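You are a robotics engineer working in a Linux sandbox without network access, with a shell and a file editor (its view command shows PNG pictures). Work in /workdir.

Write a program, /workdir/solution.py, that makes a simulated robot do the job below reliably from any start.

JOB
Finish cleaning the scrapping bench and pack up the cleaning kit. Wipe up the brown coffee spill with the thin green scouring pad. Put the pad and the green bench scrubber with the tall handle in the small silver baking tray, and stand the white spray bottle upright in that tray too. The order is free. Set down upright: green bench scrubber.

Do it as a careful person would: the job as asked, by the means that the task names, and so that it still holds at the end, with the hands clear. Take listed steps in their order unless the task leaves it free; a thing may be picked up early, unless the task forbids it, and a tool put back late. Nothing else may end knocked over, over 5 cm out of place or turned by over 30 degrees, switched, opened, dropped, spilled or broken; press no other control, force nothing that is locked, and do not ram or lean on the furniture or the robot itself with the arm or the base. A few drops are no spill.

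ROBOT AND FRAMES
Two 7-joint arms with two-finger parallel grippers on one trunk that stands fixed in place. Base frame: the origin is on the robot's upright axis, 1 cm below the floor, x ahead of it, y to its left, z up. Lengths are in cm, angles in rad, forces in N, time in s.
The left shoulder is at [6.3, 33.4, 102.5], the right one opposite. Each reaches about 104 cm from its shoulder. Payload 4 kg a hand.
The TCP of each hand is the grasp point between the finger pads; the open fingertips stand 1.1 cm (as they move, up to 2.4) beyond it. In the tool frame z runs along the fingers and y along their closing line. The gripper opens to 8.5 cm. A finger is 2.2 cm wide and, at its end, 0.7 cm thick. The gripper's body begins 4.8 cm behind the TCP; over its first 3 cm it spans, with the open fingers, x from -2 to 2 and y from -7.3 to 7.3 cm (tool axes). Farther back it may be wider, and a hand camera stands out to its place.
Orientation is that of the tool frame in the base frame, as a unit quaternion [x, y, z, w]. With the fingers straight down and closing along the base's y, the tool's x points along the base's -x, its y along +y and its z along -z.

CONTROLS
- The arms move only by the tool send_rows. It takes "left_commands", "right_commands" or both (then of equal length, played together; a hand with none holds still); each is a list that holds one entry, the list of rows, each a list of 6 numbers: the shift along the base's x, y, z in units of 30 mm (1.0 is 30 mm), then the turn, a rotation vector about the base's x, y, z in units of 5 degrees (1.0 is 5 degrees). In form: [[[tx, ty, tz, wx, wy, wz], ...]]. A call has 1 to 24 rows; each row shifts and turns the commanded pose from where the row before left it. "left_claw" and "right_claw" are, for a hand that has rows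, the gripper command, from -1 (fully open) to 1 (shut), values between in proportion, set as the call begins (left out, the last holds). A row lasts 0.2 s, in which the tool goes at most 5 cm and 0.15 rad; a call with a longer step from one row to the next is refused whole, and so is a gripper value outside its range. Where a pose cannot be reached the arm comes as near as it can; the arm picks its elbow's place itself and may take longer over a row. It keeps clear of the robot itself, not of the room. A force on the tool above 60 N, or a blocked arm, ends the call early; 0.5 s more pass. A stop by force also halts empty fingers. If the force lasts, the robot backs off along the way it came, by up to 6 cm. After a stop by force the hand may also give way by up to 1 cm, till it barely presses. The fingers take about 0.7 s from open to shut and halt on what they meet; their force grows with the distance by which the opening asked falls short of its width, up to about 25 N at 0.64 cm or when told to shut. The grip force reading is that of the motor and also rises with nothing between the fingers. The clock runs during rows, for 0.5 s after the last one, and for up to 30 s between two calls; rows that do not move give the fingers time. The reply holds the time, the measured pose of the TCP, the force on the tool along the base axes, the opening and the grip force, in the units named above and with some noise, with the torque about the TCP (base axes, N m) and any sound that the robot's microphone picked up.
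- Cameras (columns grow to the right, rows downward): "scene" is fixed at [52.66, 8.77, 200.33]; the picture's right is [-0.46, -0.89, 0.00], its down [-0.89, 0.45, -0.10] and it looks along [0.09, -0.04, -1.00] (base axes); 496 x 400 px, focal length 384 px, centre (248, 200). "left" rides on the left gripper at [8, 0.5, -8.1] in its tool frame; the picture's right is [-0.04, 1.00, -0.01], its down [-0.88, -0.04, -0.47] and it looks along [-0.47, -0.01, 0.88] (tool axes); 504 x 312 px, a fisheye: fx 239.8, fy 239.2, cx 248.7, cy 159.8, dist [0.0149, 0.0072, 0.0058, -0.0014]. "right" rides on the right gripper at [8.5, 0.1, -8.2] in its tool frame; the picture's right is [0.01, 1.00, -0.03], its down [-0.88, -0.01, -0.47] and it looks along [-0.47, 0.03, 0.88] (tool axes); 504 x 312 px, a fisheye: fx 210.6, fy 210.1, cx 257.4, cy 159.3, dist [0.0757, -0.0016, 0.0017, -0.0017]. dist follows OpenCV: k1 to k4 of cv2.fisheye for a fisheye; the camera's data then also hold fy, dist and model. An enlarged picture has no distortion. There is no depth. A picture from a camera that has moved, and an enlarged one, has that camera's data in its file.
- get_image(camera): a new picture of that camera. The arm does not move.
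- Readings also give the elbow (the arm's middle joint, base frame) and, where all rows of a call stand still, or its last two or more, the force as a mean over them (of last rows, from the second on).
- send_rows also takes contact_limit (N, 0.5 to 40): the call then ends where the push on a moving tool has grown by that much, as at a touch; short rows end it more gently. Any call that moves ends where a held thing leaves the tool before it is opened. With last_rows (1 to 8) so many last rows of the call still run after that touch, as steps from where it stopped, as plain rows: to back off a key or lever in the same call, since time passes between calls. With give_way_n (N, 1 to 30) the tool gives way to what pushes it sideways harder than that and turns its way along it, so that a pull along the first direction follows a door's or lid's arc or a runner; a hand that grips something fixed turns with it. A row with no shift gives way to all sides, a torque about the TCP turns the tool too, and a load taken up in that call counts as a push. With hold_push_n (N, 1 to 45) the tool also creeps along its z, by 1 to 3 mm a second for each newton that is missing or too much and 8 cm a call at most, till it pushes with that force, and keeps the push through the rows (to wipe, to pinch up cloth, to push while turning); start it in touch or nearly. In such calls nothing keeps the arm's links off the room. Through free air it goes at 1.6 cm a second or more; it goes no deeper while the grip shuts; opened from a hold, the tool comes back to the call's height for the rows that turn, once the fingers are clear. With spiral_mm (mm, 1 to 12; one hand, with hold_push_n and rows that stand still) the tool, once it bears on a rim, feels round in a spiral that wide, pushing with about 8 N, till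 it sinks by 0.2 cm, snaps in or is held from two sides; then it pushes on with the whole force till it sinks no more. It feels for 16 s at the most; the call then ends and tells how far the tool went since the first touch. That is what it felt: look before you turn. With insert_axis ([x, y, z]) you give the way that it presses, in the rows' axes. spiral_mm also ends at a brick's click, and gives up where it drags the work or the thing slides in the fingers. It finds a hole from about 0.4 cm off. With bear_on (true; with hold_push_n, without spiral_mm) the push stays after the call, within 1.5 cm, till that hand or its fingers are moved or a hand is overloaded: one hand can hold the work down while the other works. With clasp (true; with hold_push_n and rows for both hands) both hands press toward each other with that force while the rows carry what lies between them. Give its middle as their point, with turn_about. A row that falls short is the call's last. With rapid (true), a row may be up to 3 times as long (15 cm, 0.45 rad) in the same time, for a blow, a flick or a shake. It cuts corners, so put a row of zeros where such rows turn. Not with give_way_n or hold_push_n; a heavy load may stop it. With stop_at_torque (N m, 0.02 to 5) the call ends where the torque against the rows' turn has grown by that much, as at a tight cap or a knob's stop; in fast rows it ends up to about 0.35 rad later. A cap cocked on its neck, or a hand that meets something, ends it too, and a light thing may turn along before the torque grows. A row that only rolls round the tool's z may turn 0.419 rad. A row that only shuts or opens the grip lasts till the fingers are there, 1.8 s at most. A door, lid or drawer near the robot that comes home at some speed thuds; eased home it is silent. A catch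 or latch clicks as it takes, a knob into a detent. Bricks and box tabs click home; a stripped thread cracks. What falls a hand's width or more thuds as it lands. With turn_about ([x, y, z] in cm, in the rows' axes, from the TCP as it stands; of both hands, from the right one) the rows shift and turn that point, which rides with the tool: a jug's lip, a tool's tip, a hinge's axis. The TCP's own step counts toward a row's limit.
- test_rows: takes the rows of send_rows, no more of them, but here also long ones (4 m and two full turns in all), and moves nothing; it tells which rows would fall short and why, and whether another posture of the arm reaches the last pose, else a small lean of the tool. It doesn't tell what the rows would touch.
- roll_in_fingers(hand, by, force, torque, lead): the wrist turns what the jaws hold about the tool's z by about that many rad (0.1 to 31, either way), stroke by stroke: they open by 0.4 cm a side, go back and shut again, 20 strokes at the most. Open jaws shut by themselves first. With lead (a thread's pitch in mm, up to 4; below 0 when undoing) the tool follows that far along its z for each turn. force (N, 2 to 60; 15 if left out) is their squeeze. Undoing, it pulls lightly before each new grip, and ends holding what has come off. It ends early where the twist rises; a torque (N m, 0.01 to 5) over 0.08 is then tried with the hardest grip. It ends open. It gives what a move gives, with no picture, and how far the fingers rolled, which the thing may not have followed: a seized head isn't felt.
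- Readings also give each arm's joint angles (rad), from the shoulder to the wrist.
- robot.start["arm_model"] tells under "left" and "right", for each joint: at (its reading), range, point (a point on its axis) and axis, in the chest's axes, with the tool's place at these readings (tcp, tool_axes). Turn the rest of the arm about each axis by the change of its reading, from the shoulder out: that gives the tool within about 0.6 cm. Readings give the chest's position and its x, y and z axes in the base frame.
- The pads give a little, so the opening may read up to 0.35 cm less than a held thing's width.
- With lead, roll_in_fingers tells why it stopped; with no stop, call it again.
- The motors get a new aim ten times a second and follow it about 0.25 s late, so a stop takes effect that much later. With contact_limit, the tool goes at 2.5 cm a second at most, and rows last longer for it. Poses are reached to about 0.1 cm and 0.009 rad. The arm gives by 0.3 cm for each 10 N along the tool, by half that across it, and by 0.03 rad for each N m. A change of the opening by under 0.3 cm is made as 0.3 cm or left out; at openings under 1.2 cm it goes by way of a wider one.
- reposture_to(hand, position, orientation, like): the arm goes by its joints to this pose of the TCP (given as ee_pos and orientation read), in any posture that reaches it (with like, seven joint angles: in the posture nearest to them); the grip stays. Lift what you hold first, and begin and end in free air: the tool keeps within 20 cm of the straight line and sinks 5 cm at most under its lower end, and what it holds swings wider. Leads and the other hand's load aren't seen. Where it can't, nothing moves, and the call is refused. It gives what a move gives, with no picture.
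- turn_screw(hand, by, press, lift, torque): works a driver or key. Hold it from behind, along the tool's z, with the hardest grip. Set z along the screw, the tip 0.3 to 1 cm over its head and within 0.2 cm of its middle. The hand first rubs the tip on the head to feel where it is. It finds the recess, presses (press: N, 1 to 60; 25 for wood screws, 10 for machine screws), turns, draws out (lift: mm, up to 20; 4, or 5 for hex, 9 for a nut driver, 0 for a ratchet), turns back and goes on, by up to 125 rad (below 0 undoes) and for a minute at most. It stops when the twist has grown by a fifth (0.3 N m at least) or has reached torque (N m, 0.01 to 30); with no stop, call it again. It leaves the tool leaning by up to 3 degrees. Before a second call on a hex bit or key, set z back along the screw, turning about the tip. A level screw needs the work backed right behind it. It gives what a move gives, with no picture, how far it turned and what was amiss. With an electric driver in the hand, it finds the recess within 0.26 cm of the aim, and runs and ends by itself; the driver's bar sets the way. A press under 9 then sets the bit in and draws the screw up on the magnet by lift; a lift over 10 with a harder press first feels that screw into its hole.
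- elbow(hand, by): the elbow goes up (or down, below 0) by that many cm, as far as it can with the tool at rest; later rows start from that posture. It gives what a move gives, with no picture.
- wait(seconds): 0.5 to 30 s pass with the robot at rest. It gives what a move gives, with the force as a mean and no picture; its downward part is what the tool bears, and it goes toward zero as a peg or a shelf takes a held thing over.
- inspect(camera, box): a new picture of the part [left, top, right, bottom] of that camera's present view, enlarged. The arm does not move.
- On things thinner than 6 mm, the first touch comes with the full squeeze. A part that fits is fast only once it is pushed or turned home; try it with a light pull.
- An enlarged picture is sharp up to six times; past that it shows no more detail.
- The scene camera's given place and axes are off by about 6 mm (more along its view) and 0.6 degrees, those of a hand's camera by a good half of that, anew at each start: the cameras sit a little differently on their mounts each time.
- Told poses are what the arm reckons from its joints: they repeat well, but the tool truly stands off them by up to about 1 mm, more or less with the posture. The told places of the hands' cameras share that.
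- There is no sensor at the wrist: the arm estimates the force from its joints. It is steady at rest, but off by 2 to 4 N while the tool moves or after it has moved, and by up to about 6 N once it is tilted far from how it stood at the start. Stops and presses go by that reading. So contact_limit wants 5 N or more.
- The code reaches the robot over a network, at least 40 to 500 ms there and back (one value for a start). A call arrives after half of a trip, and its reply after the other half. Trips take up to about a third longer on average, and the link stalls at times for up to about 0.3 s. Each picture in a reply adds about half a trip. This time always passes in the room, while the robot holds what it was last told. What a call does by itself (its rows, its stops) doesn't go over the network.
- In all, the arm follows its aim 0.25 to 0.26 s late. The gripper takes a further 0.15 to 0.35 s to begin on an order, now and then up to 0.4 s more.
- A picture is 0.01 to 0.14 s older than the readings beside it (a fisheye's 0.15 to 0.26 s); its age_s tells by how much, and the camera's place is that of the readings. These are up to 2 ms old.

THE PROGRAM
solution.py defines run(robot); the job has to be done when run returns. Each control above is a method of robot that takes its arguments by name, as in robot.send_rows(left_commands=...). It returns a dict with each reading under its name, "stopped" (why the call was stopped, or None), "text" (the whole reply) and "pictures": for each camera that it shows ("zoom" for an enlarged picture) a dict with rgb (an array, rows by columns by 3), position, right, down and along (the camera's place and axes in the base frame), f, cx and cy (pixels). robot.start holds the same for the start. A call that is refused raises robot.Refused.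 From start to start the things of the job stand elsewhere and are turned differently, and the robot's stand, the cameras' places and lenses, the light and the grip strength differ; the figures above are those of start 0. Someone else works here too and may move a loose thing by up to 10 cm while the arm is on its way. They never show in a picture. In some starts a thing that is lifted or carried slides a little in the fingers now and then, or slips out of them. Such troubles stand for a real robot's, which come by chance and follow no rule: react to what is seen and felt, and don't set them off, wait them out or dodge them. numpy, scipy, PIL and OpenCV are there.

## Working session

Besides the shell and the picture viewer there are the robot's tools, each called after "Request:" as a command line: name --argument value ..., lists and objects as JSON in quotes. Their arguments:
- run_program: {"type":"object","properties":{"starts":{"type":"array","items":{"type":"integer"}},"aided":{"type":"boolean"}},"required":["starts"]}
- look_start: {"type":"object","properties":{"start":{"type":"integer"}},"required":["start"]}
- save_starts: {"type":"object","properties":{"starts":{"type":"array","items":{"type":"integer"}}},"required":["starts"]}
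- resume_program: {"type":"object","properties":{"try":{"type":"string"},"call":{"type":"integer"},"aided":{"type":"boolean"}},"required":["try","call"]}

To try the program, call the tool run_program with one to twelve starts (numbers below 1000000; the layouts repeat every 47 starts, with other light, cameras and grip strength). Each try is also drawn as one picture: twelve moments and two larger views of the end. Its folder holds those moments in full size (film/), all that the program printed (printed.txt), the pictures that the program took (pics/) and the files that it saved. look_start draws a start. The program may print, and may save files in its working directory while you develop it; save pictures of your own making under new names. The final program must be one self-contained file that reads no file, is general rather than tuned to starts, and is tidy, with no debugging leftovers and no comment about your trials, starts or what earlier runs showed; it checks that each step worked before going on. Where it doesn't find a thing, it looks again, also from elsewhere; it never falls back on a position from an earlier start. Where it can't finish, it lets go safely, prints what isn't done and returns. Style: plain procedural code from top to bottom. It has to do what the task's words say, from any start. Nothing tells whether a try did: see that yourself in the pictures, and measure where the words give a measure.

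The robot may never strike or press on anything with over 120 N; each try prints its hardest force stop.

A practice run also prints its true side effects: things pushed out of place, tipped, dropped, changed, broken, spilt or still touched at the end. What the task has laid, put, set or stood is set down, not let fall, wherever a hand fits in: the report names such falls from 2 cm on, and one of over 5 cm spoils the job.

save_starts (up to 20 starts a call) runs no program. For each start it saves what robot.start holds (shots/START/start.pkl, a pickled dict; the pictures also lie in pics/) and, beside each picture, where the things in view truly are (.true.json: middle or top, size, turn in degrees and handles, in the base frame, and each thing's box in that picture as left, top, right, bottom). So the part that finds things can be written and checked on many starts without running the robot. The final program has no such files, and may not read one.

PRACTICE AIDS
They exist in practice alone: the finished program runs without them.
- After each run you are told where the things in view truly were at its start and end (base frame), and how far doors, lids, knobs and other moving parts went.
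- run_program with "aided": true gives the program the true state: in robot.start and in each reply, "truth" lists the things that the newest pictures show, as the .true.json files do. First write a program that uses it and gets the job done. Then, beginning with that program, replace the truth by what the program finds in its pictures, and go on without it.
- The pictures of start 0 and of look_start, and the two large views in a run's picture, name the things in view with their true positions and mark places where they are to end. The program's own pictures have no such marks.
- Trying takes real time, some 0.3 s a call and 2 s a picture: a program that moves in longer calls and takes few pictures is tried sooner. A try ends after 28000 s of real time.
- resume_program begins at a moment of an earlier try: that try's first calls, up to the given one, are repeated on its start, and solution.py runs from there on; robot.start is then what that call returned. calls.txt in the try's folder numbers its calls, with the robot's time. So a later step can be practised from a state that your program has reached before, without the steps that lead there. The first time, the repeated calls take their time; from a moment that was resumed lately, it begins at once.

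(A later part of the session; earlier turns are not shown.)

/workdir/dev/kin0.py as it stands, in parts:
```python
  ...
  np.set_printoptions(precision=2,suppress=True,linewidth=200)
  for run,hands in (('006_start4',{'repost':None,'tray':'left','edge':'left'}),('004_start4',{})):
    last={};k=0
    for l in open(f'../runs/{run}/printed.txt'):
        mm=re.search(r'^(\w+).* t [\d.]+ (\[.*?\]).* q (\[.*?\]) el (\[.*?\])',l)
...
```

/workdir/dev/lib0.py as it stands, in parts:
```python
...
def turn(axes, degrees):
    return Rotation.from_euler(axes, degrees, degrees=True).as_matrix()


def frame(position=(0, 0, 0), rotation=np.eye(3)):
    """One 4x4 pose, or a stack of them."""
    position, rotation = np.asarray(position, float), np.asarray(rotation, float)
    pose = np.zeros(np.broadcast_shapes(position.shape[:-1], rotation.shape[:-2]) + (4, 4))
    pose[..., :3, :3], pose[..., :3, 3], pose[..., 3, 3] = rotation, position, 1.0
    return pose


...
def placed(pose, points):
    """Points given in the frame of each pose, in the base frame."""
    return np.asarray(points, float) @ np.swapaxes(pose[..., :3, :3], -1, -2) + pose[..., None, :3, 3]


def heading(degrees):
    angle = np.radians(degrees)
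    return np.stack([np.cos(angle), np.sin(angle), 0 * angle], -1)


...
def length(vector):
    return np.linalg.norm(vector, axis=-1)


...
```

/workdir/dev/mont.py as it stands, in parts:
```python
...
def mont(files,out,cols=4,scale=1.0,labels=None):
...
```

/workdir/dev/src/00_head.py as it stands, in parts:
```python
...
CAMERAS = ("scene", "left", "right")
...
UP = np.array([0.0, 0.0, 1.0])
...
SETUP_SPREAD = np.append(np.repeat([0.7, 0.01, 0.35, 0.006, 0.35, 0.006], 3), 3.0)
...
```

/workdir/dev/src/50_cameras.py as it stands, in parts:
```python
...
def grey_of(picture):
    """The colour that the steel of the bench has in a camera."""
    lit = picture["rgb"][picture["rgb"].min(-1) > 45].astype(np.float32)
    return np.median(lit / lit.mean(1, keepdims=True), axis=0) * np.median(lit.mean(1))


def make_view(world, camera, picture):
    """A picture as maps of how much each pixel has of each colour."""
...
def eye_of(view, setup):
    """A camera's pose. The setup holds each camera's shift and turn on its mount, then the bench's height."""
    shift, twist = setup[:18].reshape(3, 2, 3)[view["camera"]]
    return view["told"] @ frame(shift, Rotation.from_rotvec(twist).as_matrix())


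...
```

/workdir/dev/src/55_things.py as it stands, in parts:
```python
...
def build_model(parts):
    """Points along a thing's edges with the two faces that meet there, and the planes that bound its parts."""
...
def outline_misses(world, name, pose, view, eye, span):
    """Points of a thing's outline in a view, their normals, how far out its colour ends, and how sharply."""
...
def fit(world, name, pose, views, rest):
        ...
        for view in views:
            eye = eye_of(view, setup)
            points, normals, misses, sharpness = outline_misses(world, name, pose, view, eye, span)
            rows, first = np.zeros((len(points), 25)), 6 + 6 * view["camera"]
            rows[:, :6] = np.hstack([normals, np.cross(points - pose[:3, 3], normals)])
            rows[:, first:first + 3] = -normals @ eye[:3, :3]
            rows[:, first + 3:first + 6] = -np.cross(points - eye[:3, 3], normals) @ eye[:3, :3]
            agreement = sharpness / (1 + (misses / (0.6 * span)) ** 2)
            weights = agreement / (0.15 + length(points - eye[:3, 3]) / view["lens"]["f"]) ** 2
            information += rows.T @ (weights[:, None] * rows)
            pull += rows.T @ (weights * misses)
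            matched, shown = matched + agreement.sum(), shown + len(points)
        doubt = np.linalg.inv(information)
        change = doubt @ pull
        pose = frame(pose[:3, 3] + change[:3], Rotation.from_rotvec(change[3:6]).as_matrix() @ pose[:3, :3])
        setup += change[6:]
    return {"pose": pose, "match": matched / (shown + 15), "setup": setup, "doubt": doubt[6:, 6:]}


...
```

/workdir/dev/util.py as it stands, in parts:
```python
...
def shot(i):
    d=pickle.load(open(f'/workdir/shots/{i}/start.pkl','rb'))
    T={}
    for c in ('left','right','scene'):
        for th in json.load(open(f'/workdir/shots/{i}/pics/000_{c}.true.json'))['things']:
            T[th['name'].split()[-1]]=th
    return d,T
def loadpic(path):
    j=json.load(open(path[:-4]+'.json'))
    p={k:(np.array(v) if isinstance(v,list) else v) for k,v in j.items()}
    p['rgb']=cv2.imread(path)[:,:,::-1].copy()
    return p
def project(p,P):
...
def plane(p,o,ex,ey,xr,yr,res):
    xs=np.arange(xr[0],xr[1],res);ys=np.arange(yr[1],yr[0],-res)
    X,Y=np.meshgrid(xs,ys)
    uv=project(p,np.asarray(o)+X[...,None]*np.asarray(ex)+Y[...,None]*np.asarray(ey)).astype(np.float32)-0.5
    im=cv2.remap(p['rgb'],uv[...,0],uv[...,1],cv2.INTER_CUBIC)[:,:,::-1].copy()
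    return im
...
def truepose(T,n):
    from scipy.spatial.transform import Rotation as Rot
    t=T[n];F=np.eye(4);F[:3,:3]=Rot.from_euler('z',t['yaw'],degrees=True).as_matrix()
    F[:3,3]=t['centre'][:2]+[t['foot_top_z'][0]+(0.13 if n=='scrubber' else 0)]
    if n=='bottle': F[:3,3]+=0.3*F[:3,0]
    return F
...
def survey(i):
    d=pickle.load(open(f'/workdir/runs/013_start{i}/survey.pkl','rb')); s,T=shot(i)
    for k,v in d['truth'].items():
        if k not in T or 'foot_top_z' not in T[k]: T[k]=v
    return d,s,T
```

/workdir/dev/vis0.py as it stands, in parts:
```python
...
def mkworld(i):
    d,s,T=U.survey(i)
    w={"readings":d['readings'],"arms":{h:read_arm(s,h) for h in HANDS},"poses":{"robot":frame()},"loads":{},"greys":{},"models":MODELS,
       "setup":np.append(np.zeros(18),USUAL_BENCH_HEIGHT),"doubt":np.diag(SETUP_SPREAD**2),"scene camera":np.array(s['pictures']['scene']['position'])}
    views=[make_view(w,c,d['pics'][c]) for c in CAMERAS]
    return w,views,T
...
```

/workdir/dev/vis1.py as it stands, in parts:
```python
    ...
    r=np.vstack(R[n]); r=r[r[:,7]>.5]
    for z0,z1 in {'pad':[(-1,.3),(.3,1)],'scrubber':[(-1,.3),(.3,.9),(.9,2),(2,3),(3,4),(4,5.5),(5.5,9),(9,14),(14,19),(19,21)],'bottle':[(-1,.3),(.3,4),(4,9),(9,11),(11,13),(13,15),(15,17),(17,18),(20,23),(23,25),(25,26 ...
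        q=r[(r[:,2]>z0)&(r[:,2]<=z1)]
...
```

View /workdir/dev/m0.png

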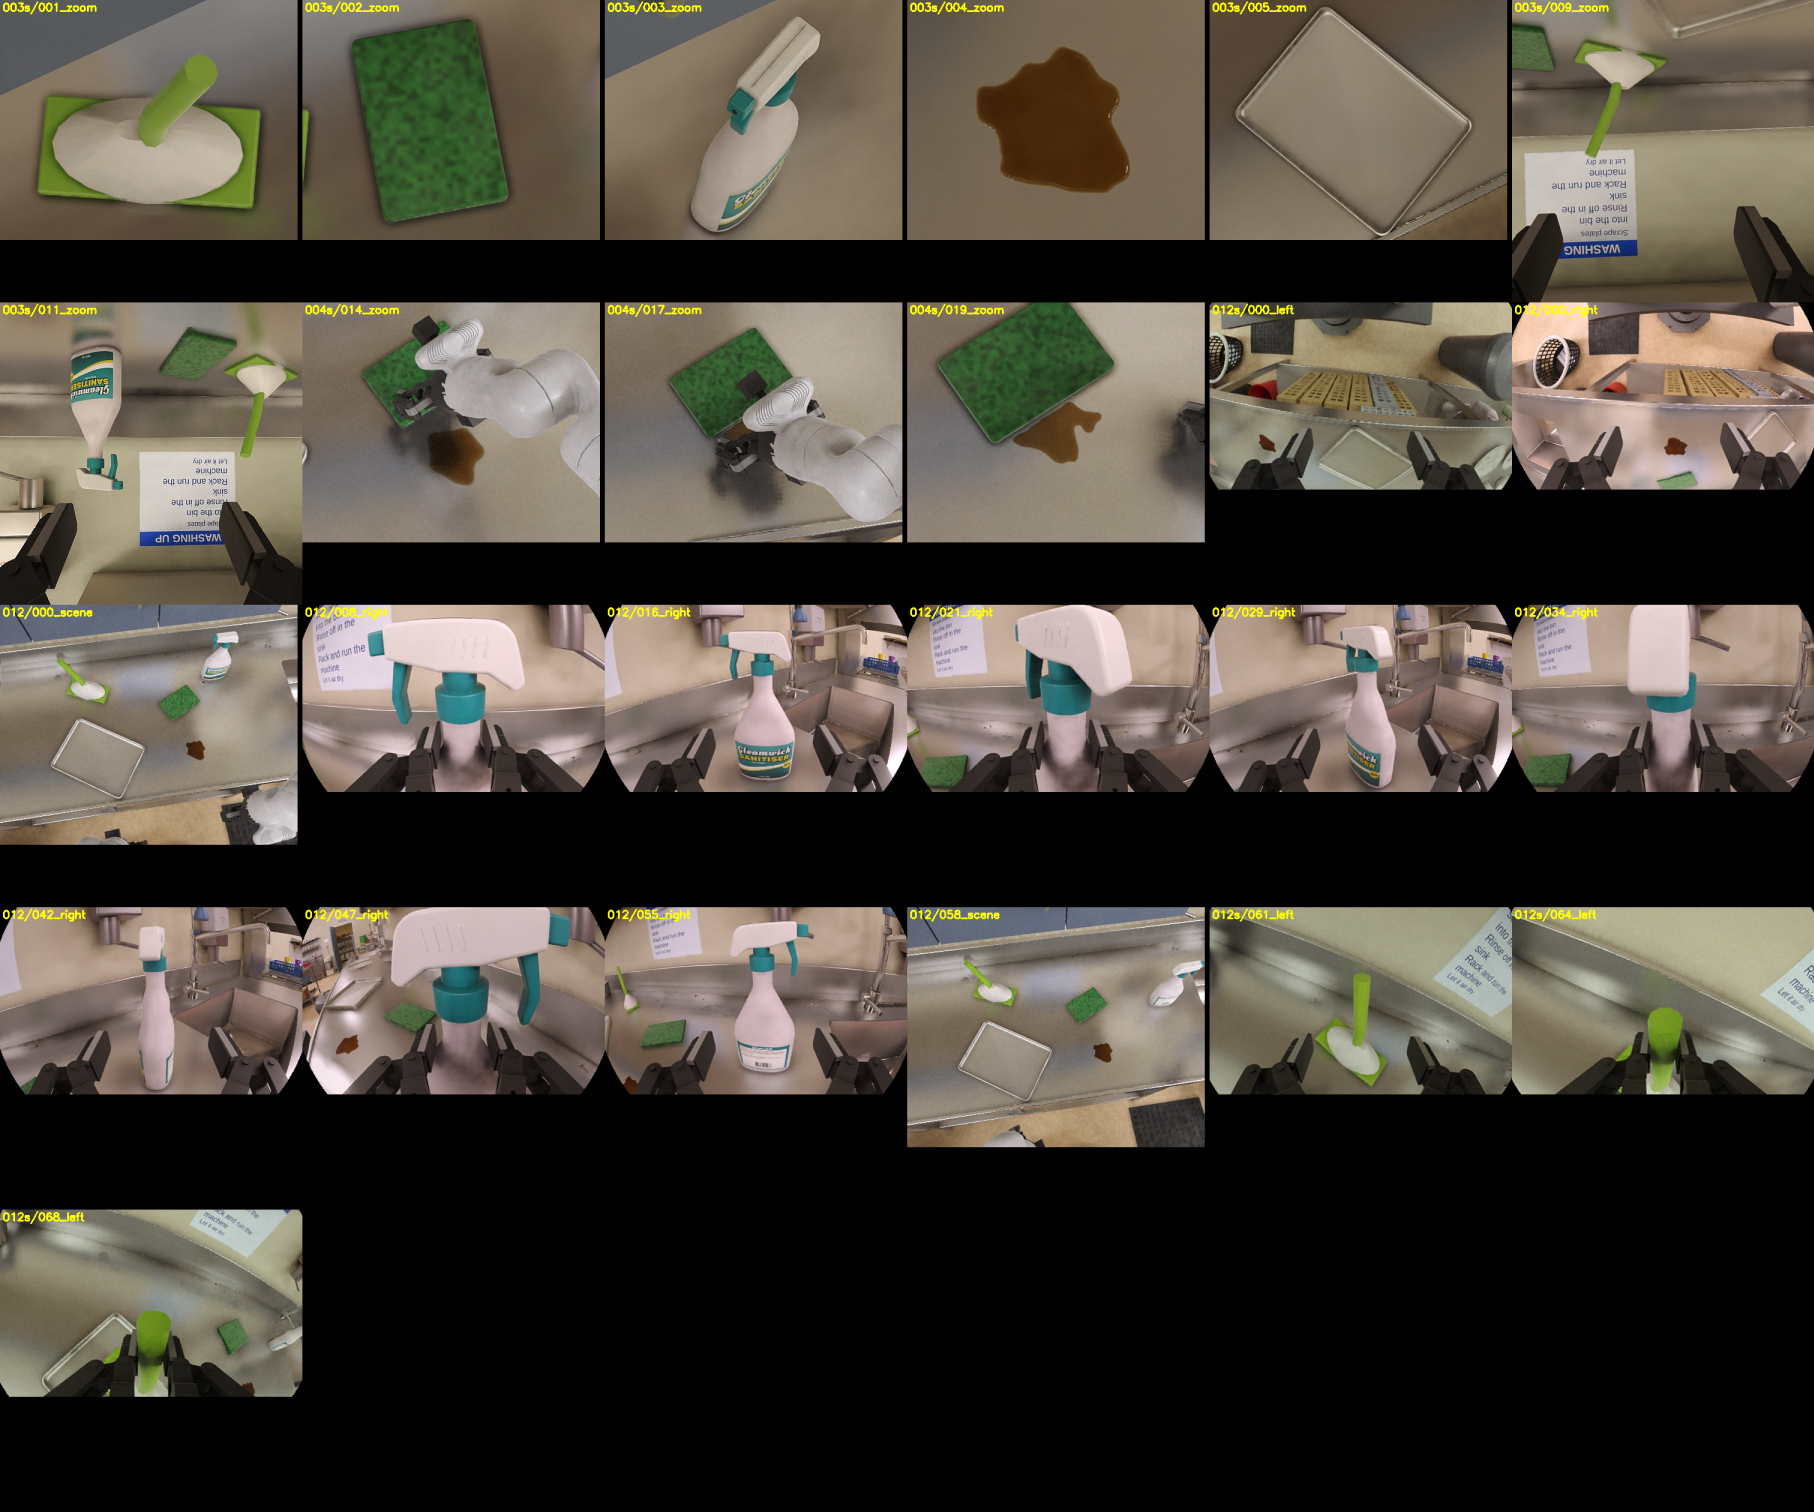

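```bash
cd /workdir/dev && grep -E "shut|back|moved" ../runs/012_start4/printed.txt | sed -E 's/ F .* w / w /' | cut -c1-130; cat > shapefit.py <<'EOF'
from vis0 import *
import re,ast,pprint
P={
 "pad": [("green", [(0, 0, 7.5, 5, 0.02), (0.9, 0, 7.5, 5, 0.02)])],
 "scrubber": [("lime", [(0, 0, 8.5, 4.1, 0), (0.8, 0, 8.5, 4.1, 0)]),
                 ("white", [(0.8, 0, 7.5, 3.9, 1), (2,0,7.0,3.6,1),(5.5, -1.1, 1.8, 1.1, 1)]),
                 ("lime", [(5.5, -1.2, 1.0, 1.0, 1), (9, -2, 1.1, 1.05, 1)]),
                 ("lime", [(9, -2, 1.1, 1.05, 1), (19.5, -6.8, 1.1, 1.05, 1),(20.3,-6.3,.3,.5,1)])],
 "bottle": [("white", [(0, 0, 4.9, 2.6, 0.8), (1, 0, 5.25, 2.9, 0.8), (9, 0, 5.25, 2.9, 0.8),(12,0,4.5,2.6,.8), (18, 0, 1.4, 1.4, 1)]),
               ("teal", [(20.6, 0, 1.65, 1.65, 1), (22.8, 0, 1.65, 1.65, 1)]),
               ("teal", [(22.8, 0, 1.05, 1.05, 1), (23.8, 0, 1.05, 1.05, 1)]),
               ("teal", [(20.1, -4.1, 0.35, 0.6, 0), (22, -4.3, 0.35, 0.6, 0), (24.5, -3.6, 0.35, 0.6, 0)]),
               ("teal", [(25.2, -5.2, 0.65, 0.8, 0), (26.8, -5.2, 0.65, 0.8, 0)]),
               ("white", [(23.7, 1.4, 2.5, 1.3, 0.2), (25, -0.5, 4, 1.3, 0.2), (27, -1, 3.5, 1.1, 0.2)])]}
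circle = heading(np.arange(9, 360, 18))[:, :2]
def build(parts):
    m=build_model(parts); J=[];n=sum(len(s) for _,s in parts);k0=0;J=np.zeros((len(m['points']),3,n*4))
    for pi,(_,secs) in enumerate(parts):
        S=np.array(secs)
        for i in np.flatnonzero(m['owners']==pi):
            p=m['points'][i]; wts=[np.interp(p[2],S[:,0],np.eye(len(S))[k]) for k in range(len(S))]; s=wts@S
            u=(p[0]-s[1])/s[2]; v=p[1]/s[3]
            for k,w in enumerate(wts):
                j=4*(k0+k); J[i,2,j]=w;J[i,0,j+1]=w;J[i,0,j+2]=w*u;J[i,1,j+3]=w*v
        k0+=len(S)
    m['J']=J; return m
balls_now=lambda w,h:(np.zeros((1,3)),np.zeros(1))
data=[]
for st,run in ((0,'003_start0'),(4,'006_start4'),(4,'012_start4')):
    s,T=U.shot(st); w={"greys":{},"poses":{}}
    first={0:{'scene':'003_start0/pics/000_scene','left':'003_start0/pics/009_zoom','right':'003_start0/pics/011_zoom'},4:{'scene':'006_start4/pics/000_scene','left':'012_start4/pics/061_left','right':'012_start4/pics/055_right'}}[st]
    for c in CAMERAS: w['greys'][c]=grey_of(U.loadpic(f'../runs/{first[c]}.png'))
    cam='scene'; lines=[l for l in open(f'../runs/{run}/printed.txt') if re.match(' (shut|back)',l)]; k=0
    for f in sorted(glob.glob(f'../runs/{run}/pics/*.png')):
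        p=U.loadpic(f); c=f.split('_')[-1][:-4]
        if c!='zoom': cam=c
        elif p['position'][2]>160: cam='scene'
        poses={n:U.truepose(T,n) for n in P}
        if run[:3]=='012':
            if '/000' in f or '068' in f or '058' in f: continue
            if cam=='right':
                ce,yaw,tilt=ast.literal_eval(lines[k][lines[k].rindex('[(['):])[0]; k+=1
                if tilt: continue
                poses={'bottle':frame(np.array(ce)+.3*heading(yaw)-13.5*UP,turn('z',yaw))}
            else: poses={'scrubber':poses['scrubber']}
        data.append((st,f,make_view(w,cam,p),poses))
mount={0:np.zeros(19),4:np.zeros(19)}; P0={n:np.concatenate([np.array(s)[:,:4].ravel() for _,s in P[n]]) for n in P}
off=dict(zip(P,36+np.cumsum([0]+[len(P0[n]) for n in P]))); N=36+sum(map(len,P0.values()))
from scipy.spatial import cKDTree
for it,span in enumerate((2.5,2,1.5,1,.8,.6,.6,.5,.4,.4,.3,.3,.3)):
    W={'models':{n:build(P[n]) for n in P}}
    cur=np.concatenate([mount[0][:18],mount[4][:18]]+[np.concatenate([np.array(s)[:,:4].ravel() for _,s in P[n]])-P0[n] for n in P])
    A=np.diag(1/np.r_[SETUP_SPREAD[:18],SETUP_SPREAD[:18],np.full(N-36,.1 if it>4 else .001)]**2); b=-A@cur; ims=[]
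    for st,f,v,poses in data:
        W['poses']=poses; eye=eye_of(v,mount[st]); im=v['lens']['rgb'][:,:,::-1].copy(); mn=1e9
        for n in poses:
            p,nn,m,s=outline_misses(W,n,poses[n],v,eye,span)
            if len(p)<5: continue
            px=length(p-eye[:3,3])/v['lens']['f']; idx=cKDTree(placed(poses[n],W['models'][n]['points'])).query(p)[1]; mn=min(mn,px.min())
            J=np.zeros((len(p),N)); j=18*(st==4)+6*v['camera']; J[:,j:j+6]=-np.hstack([nn@eye[:3,:3],np.cross(p-eye[:3,3],nn)@eye[:3,:3]])
            J[:,off[n]:off[n]+len(P0[n])]=np.einsum('nk,nkj->nj',nn@poses[n][:3,:3],W['models'][n]['J'][idx])
            wt=s/(1+(m/(.6*span))**2)/(.05+px)**2
            Z=np.column_stack([px*.7,nn*.05,np.cross(p-poses[n][:3,3],nn)[:,2]*.008]); K=np.linalg.inv(Z.T@(wt[:,None]*Z)+np.eye(5)); WZ=wt[:,None]*Z
            WJ=wt[:,None]*J-WZ@K@(WZ.T@J); A+=J.T@WJ; b+=WJ.T@m
            L=dict(v['lens'],position=eye[:3,3],right=eye[:3,0],down=eye[:3,1],along=eye[:3,2])
            for u in U.project(L,p): cv2.circle(im,(int(u[0]),int(u[1])),1,(0,0,255),-1)
        if mn<.09: ims.append(im)
    d=np.linalg.solve(A,b); mount[0][:18]+=d[:18]; mount[4][:18]+=d[18:36]
    for n in P:
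        j=off[n]; new=[]
        for c,secs in P[n]:
            S=np.array(secs,float); S[:,:4]+=d[j:j+4*len(S)].reshape(-1,4); j+=4*len(S); new.append((c,S.tolist()))
        P[n]=new
for n in P:
    for c,S in P[n]: print(n,c,np.round(S,2).tolist())
for st in mount: print(mount[st][:18]*np.tile([1,1,1,57,57,57],3))
U.mont(ims,'m0.png',6,scale=.66)
EOF
python shapefit.py
```

```text
 shut t 19.3 [90.9, -30.63, 110.67] w 3.72 26.9  [([91.4, -30.4, 106.1], -92.0, 0)]
 moved t 24.7 [75.99, -42.16, 113.66] w 3.07 26.9  [([76.6, -42.5, 108.4], -140.0, 1)]
 back t 31.3 [68.19, -34.25, 110.63] w 8.53 0.0  [([76.7, -42.6, 106.1], -140.0, 0)]
 shut t 38.6 [76.07, -42.82, 110.07] w 4.03 26.8  [([76.8, -42.7, 106.2], -140.0, 0)]
 moved t 43.7 [76.03, -42.88, 112.99] w 3.44 26.6  [([76.6, -43.3, 108.3], 171.0, 0)]
 back t 50.8 [68.33, -35.16, 110.01] w 8.53 0.0  [([76.6, -43.3, 106.1], 171.0, 0)]
 shut t 57.6 [75.8, -43.25, 109.86] w 3.6 26.9  [([76.6, -43.3, 106.1], 171.0, 0)]
 moved t 62.3 [75.81, -43.21, 112.8] w 3.6 26.4  [([76.4, -43.8, 109.0], 131.0, 1)]
 back t 67.9 [67.32, -36.21, 109.81] w 8.53 0.0  [([76.6, -43.7, 106.1], 131.0, 0)]
 shut t 78.0 [76.17, -43.93, 109.94] w 4.56 26.0  [([76.6, -43.7, 106.1], 131.0, 0)]
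 moved t 82.6 [76.14, -44.0, 112.39] w 3.19 26.7  [([76.6, -44.2, 106.1], 86.0, 0)]
 back t 88.4 [65.3, -44.86, 110.91] w 8.53 0.1  [([76.6, -44.2, 106.1], 86.0, 0)]
 shut t 106.0 [97.92, 28.59, 109.38] w 2.2 27.2  [([95.6, 23.8, 102.8], -118.0, 0)]
 moved t 111.2 [68.96, 28.38, 113.23] w 2.17 26.6  [([65.9, 24.1, 106.6], -128.0, 1)]
 back t 118.7 [59.75, 30.87, 115.22] w 8.49 0.0  [([66.0, 24.1, 103.2], -129.0, 0)]Traceback (most recent call last):
  File "/workdir/dev/shapefit.py", line 57, in <module>
    p,nn,m,s=outline_misses(W,n,poses[n],v,eye,span)
             ~~~~~~~~~~~~~~^^^^^^^^^^^^^^^^^^^^^^^^^
  File "<string>", line 504, in outline_misses
  File "<string>", line 458, in hidden
  File "<string>", line 287, in balls_now
KeyError: 'arms'
```

View /workdir/dev/m0.png

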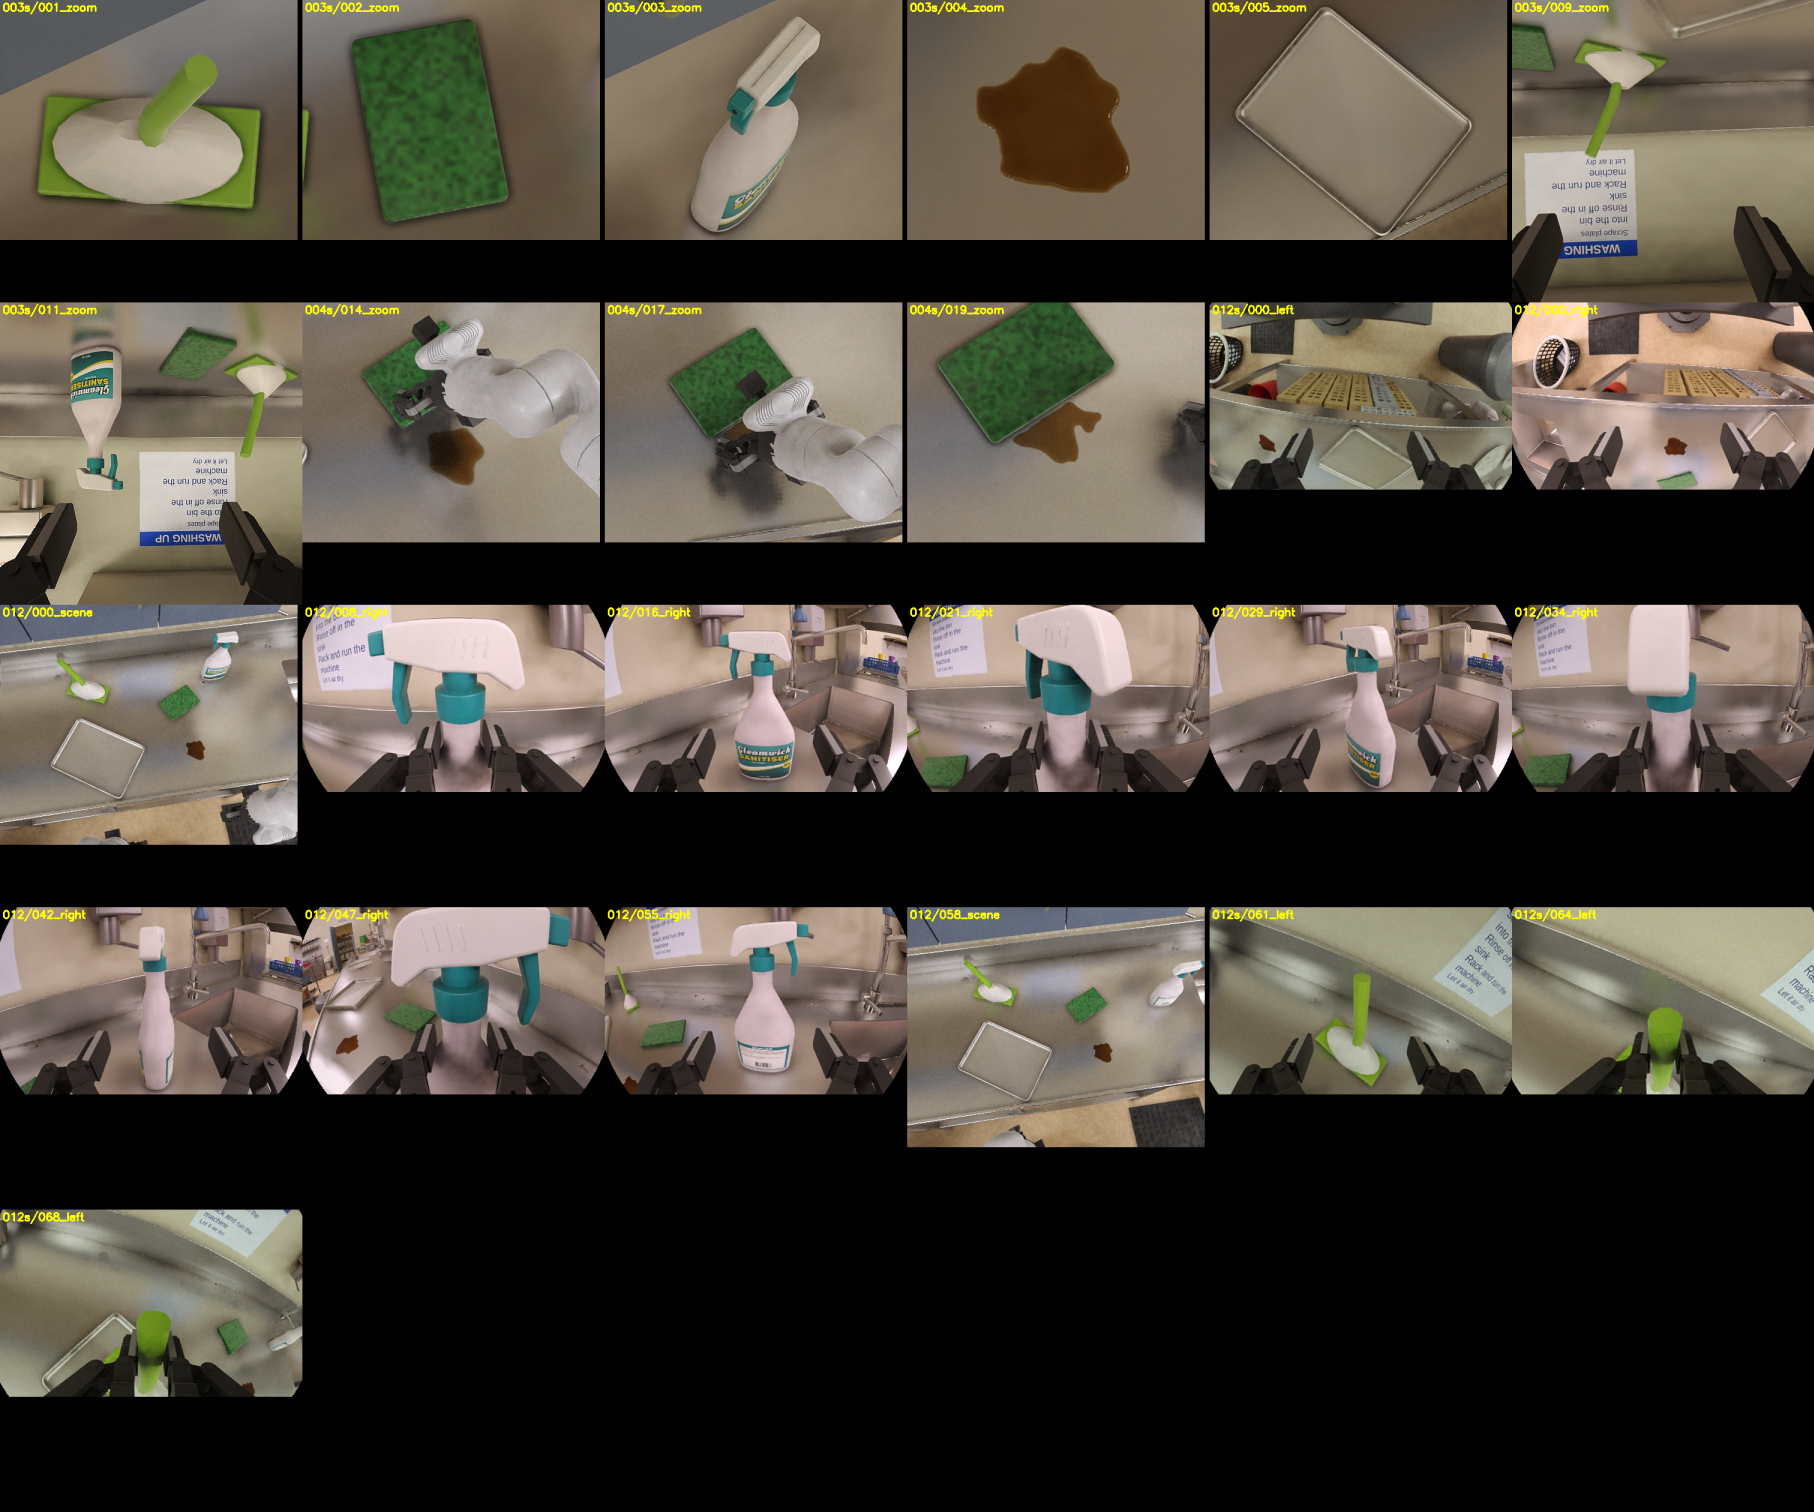

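```bash
cd /workdir/dev && sed -i 's/^balls_now=lambda/import vis0; vis0.balls_now=lambda/' shapefit.py && python - <<'EOF'
p='shapefit.py'; s=open(p).read()
s=s.replace('''("white", [(23.7, 1.4, 2.5, 1.3, 0.2), (25, -0.5, 4, 1.3, 0.2), (27, -1, 3.5, 1.1, 0.2)])]}''','''("white", [(23.8, 1.3, 2.4, 1.3, 0.2), (24.8, -0.5, 4, 1.3, 0.2),(26.4,-0.9,3.6,1.3,.2), (27, -1.5, 2.9, 1.1, 0.2)]),
("white",[(22.8,3.4,.4,1.3,.2),(23.8,2.8,.9,1.3,.2)])]}''')
s=s.replace("U.mont(ims,'m0.png',6,scale=.66)","print(len(ims)); U.mont(ims[::2],'m0.png',4,scale=.7)")
open(p,'w').write(s)
EOF
python shapefit.py
```

```text
pad green [[-0.21, -0.02, 7.28, 4.8, 0.02], [0.75, -0.08, 7.35, 4.93, 0.02]]
scrubber lime [[-0.07, -0.05, 8.5, 3.98, 0.0], [0.69, -0.07, 8.4, 3.92, 0.0]]
scrubber white [[0.94, -0.06, 7.45, 4.22, 1.0], [1.79, 0.02, 6.85, 3.6, 1.0], [5.77, -0.41, 1.85, 1.04, 1.0]]
scrubber lime [[5.66, -1.24, 0.93, 1.05, 1.0], [9.09, -2.08, 1.1, 1.07, 1.0]]
scrubber lime [[8.57, -1.88, 1.08, 1.08, 1.0], [19.58, -6.87, 1.08, 1.08, 1.0], [20.25, -6.36, 0.28, 0.64, 1.0]]
bottle white [[0.38, 0.1, 5.01, 2.79, 0.8], [0.87, -0.03, 5.33, 2.8, 0.8], [9.32, -0.02, 5.4, 2.91, 0.8], [11.87, -0.04, 4.64, 2.57, 0.8], [18.42, -0.04, 1.29, 1.41, 1.0]]
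bottle teal [[20.85, -0.04, 1.61, 1.58, 1.0], [22.55, -0.05, 1.57, 1.57, 1.0]]
bottle teal [[22.96, -0.05, 1.07, 1.05, 1.0], [23.56, -0.09, 0.9, 1.03, 1.0]]
bottle teal [[20.12, -4.18, 0.18, 0.56, 0.0], [22.03, -4.72, -0.01, 0.56, 0.0], [24.45, -3.76, 0.33, 0.56, 0.0]]
bottle teal [[25.22, -5.2, 0.56, 0.73, 0.0], [26.67, -5.2, 0.57, 0.72, 0.0]]
bottle white [[23.93, 1.43, 2.28, 1.19, 0.2], [24.96, -0.45, 3.95, 1.23, 0.2], [26.4, -0.79, 3.63, 1.2, 0.2], [26.85, -1.6, 2.82, 1.1, 0.2]]
bottle white [[22.9, 3.35, 0.4, 1.2, 0.2], [23.8, 2.68, 1.12, 1.17, 0.2]]
[ 0.44  0.12 -0.29  0.51  0.27 -0.08 -0.29  0.14 -0.52  0.34  0.43  0.23 -0.06  0.17 -0.68  0.03 -0.13 -0.25]
[ 0.32  0.49 -0.68  0.12  0.12 -0.51 -0.18 -0.15 -0.2  -0.09  0.15  0.22  0.23  0.15 -0.29 -0.14  0.14  0.2 ]
21
```

View /workdir/dev/m0.png

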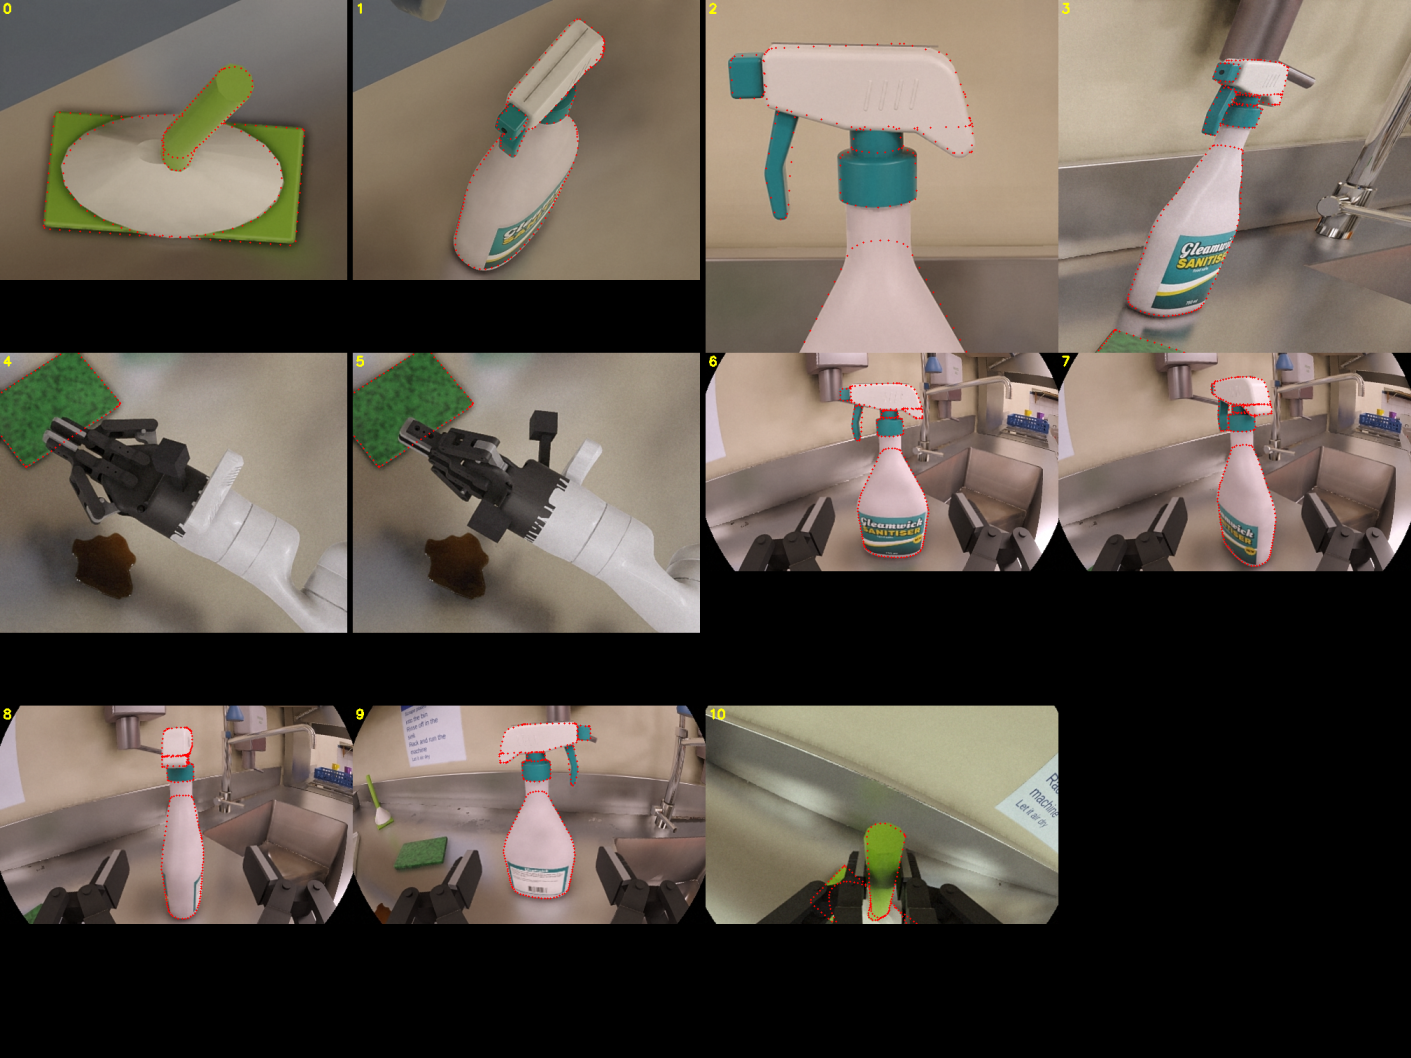

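```bash
cd /workdir/dev && cat > src/05_shapes.py <<'EOF'
# What the things look like: convex parts of one colour, each wrapped round level sections
# (z, middle x, half length, half width, roundness from 0 for a rectangle to 1 for an ellipse).
PARTS = {
    "pad": [("green", [(0, 0, 7.35, 4.9, 0), (0.85, 0, 7.35, 4.9, 0)])],
    "scrubber": [("lime", [(0, 0, 8.45, 3.95, 0), (0.7, 0, 8.45, 3.95, 0)]),
                 ("white", [(0.9, 0, 7.45, 4.15, 1), (1.8, 0, 6.85, 3.6, 1), (5.7, -0.4, 1.85, 1.05, 1)]),
                 ("lime", [(5.7, -1.25, 1.0, 1.05, 1), (8.8, -2, 1.1, 1.07, 1)]),
                 ("lime", [(8.8, -2, 1.1, 1.07, 1), (19.6, -6.87, 1.1, 1.07, 1), (20.25, -6.35, 0.3, 0.6, 1)])],
    "bottle": [("white", [(0.3, 0, 5.2, 2.8, 0.8), (9.3, 0, 5.35, 2.9, 0.8), (11.9, 0, 4.6, 2.55, 0.8),
                          (18.4, 0, 1.35, 1.35, 1)]),
               ("teal", [(20.8, 0, 1.6, 1.6, 1), (22.6, 0, 1.6, 1.6, 1)]),
               ("teal", [(20.1, -4.1, 0.28, 0.56, 0), (22, -4.35, 0.33, 0.56, 0)]),
               ("teal", [(22, -4.35, 0.33, 0.56, 0), (24.45, -3.75, 0.36, 0.56, 0)]),
               ("teal", [(25.2, -5.2, 0.58, 0.73, 0), (26.7, -5.2, 0.58, 0.73, 0)]),
               ("white", [(23.9, 1.4, 2.3, 1.2, 0.2), (24.95, -0.45, 3.95, 1.2, 0.2), (26.4, -0.8, 3.6, 1.2, 0.2),
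                          (26.85, -1.6, 2.8, 1.1, 0.2)])],
}
# The gleaming lines round the tray's rim and floor: half length, half width, height.
TRAY_LINES = ((14.7, 10.7, 1.9), (13.8, 9.8, 0.7))
# Hue, the spread allowed round it, and the saturations at which a colour begins and is full.
COLOURS = {"green": (130, 30, 0.08, 0.35), "lime": (84, 20, 0.2, 0.6), "teal": (185, 24, 0.12, 0.5),
           "brown": (25, 30, 0.3, 0.6)}

EOF
python - <<'EOF'
p='/workdir/dev/src/55_things.py'; s=open(p).read()
s=s.replace('''            weights = agreement / (0.15 + length(points - eye[:3, 3]) / view["lens"]["f"]) ** 2
            information += rows.T @ (weights[:, None] * rows)
            pull += rows.T @ (weights * misses)
''','''            pixel = length(points - eye[:3, 3]) / view["lens"]["f"]
            weights = agreement / (0.15 + pixel) ** 2
            swelling = weights * pixel  # blur makes a whole outline look a pixel wider or narrower
            weighted = rows.T * weights - np.outer(swelling @ rows, swelling) / (swelling @ pixel + 1)
            information += weighted @ rows
            pull += weighted @ misses
''')
open(p,'w').write(s)
EOF
python vis0.py | cut -c1-70; python -c "
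from vis0 import *
ims=[];lab=[]
for i in (0,3,8,12,14,21):
    d,s,T=U.survey(i); z=T['tray']['foot_top_z'][0]
    for c in CAMERAS:
        ims.append(U.plane(d['pics'][c],[0,0,z],[0,-1,0],[1,0,0],(-70,90),(10,115),0.5)); lab.append(f'{i}{c[0]}')
U.mont(ims,'m0.png',6,labels=lab)"
```

```text
{'pad': 156, 'scrubber': 1483, 'bottle': 1507}
0 pad [ 0.03 -0.27 -0.38 -0.22] [0.8  0.8  0.22 0.22 0.22] 0.1 0.1
0 scr [ 0.34 -0.07 -0.44 -0.27] [0.66 0.13 0.09 0.11 0.14] 0.2 0.3
0 bot [-0.22  0.48 -0.53 -0.16] [0.64 0.26 0.06 0.08 0.03] 0.2 0.3
1 pad [0.63 0.49 0.33 0.67] [0.72 0.72 0.32 0.11 0.12] 0.1 0.2
1 scr [0.07 0.03 0.01 1.16] [0.66 0.12 0.18 0.32 0.07] 0.2 0.3
1 bot [ 0.13 -0.1  -0.27 -0.57] [0.64 0.24 0.26 0.08 0.07] 0.2 0.3
3 pad [-0.34 -0.09  0.14 -0.05] [0.73 0.73 0.23 0.07 0.27] 0.1 0.1
3 scr [-0.2  -0.02  0.17 -0.46] [0.67 0.35 0.13 0.17 0.13] 0.2 0.2
3 bot [-0.17  0.05 -0.11 -0.45] [0.51 0.51 0.24 0.12 0.08] 0.2 0.3
8 pad [0.06 0.24 0.27 0.11] [0.82 0.82 0.29 0.2  0.1 ] 0.1 0.2
8 scr [ 0.04 -0.17  0.23  0.23] [0.68 0.22 0.2  0.2  0.08] 0.2 0.2
8 bot [-0.05 -0.4   0.09 -0.06] [0.16 0.57 0.18 0.23 0.11] 0.2 0.3
9 pad [ 0.06 -0.29 -0.6   0.16] [0.73 0.73 0.3  0.33 0.22] 0.1 0.1
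9 scr [-0.15 -0.56  0.    0.01] [0.64 0.16 0.28 0.13 0.07] 0.2 0.2
9 bot [ 0.73 -0.14  0.01  1.24] [0.45 0.18 0.12 0.14 0.15] 0.2 0.3
10 pad [ -2.75  -2.3    0.12 -89.77] [0.38 0.29 0.09 0.05 0.07] 0.1 0.
10 scr [-0.26  0.42  0.41  0.28] [0.67 0.2  0.22 0.11 0.12] 0.2 0.2
10 bot [ 0.07 -0.75  0.36  0.49] [0.46 0.16 0.1  0.15 0.15] 0.2 0.3
12 pad [  2.27   2.35   0.57 -89.01] [0.18 0.26 0.27 0.18 0.02] 0.1 0.
12 scr [ 0.14 -0.22 -0.16 -0.63] [0.66 0.16 0.17 0.04 0.03] 0.2 0.3
12 bot [ 0.14 -0.39 -0.28  2.69] [0.48 0.26 0.03 0.09 0.03] 0.2 0.3
14 pad [-0.1  -0.36 -0.64 -0.06] [0.78 0.78 0.09 0.07 0.02] 0.1 0.1
14 scr [ 0.07  0.18 -0.32  0.06] [0.68 0.39 0.16 0.13 0.12] 0.2 0.2
14 bot [ 0.09 -0.27 -0.31  0.43] [0.55 0.25 0.12 0.14 0.04] 0.2 0.3
16 pad [-0.22  0.46 -0.92  0.1 ] [0.68 0.68 0.27 0.1  0.27] 0.1 0.1
16 scr [ 0.45  0.08 -0.58 -0.5 ] [0.65 0.28 0.12 0.26 0.14] 0.1 0.2
16 bot [-0.77  0.19 -0.26 -0.17] [0.43 0.34 0.24 0.16 0.04] 0.2 0.3
19 pad [ 0.28  0.03 -0.64 -0.46] [0.78 0.78 0.26 0.12 0.35] 0.1 0.1
19 scr [ 0.14  0.2  -0.09 -0.2 ] [0.66 0.19 0.15 0.1  0.19] 0.2 0.2
19 bot [-0.24 -0.03 -0.19 -0.48] [0.64 0.22 0.37 0.12 0.12] 0.2 0.3
21 pad [-0.1  -0.22  0.12 -0.35] [0.56 0.56 0.32 0.36 0.05] 0.1 0.1
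21 scr [-0.09 -0.18  0.15 -0.02] [0.62 0.16 0.11 0.14 0.1 ] 0.2 0.3
21 bot [-0.34 -0.19 -0.09  0.6 ] [0.68 0.25 0.23 0.13 0.08] 0.2 0.3
28 pad [-0.04 -0.02  0.55  0.27] [0.68 0.24 0.2  0.68 0.17] 0.1 0.1
28 scr [-0.04  0.09  0.53  0.08] [0.64 0.13 0.11 0.4  0.13] 0.2 0.2
28 bot [-0.12  0.31  0.29  0.75] [0.63 0.44 0.11 0.07 0.07] 0.2 0.3
```

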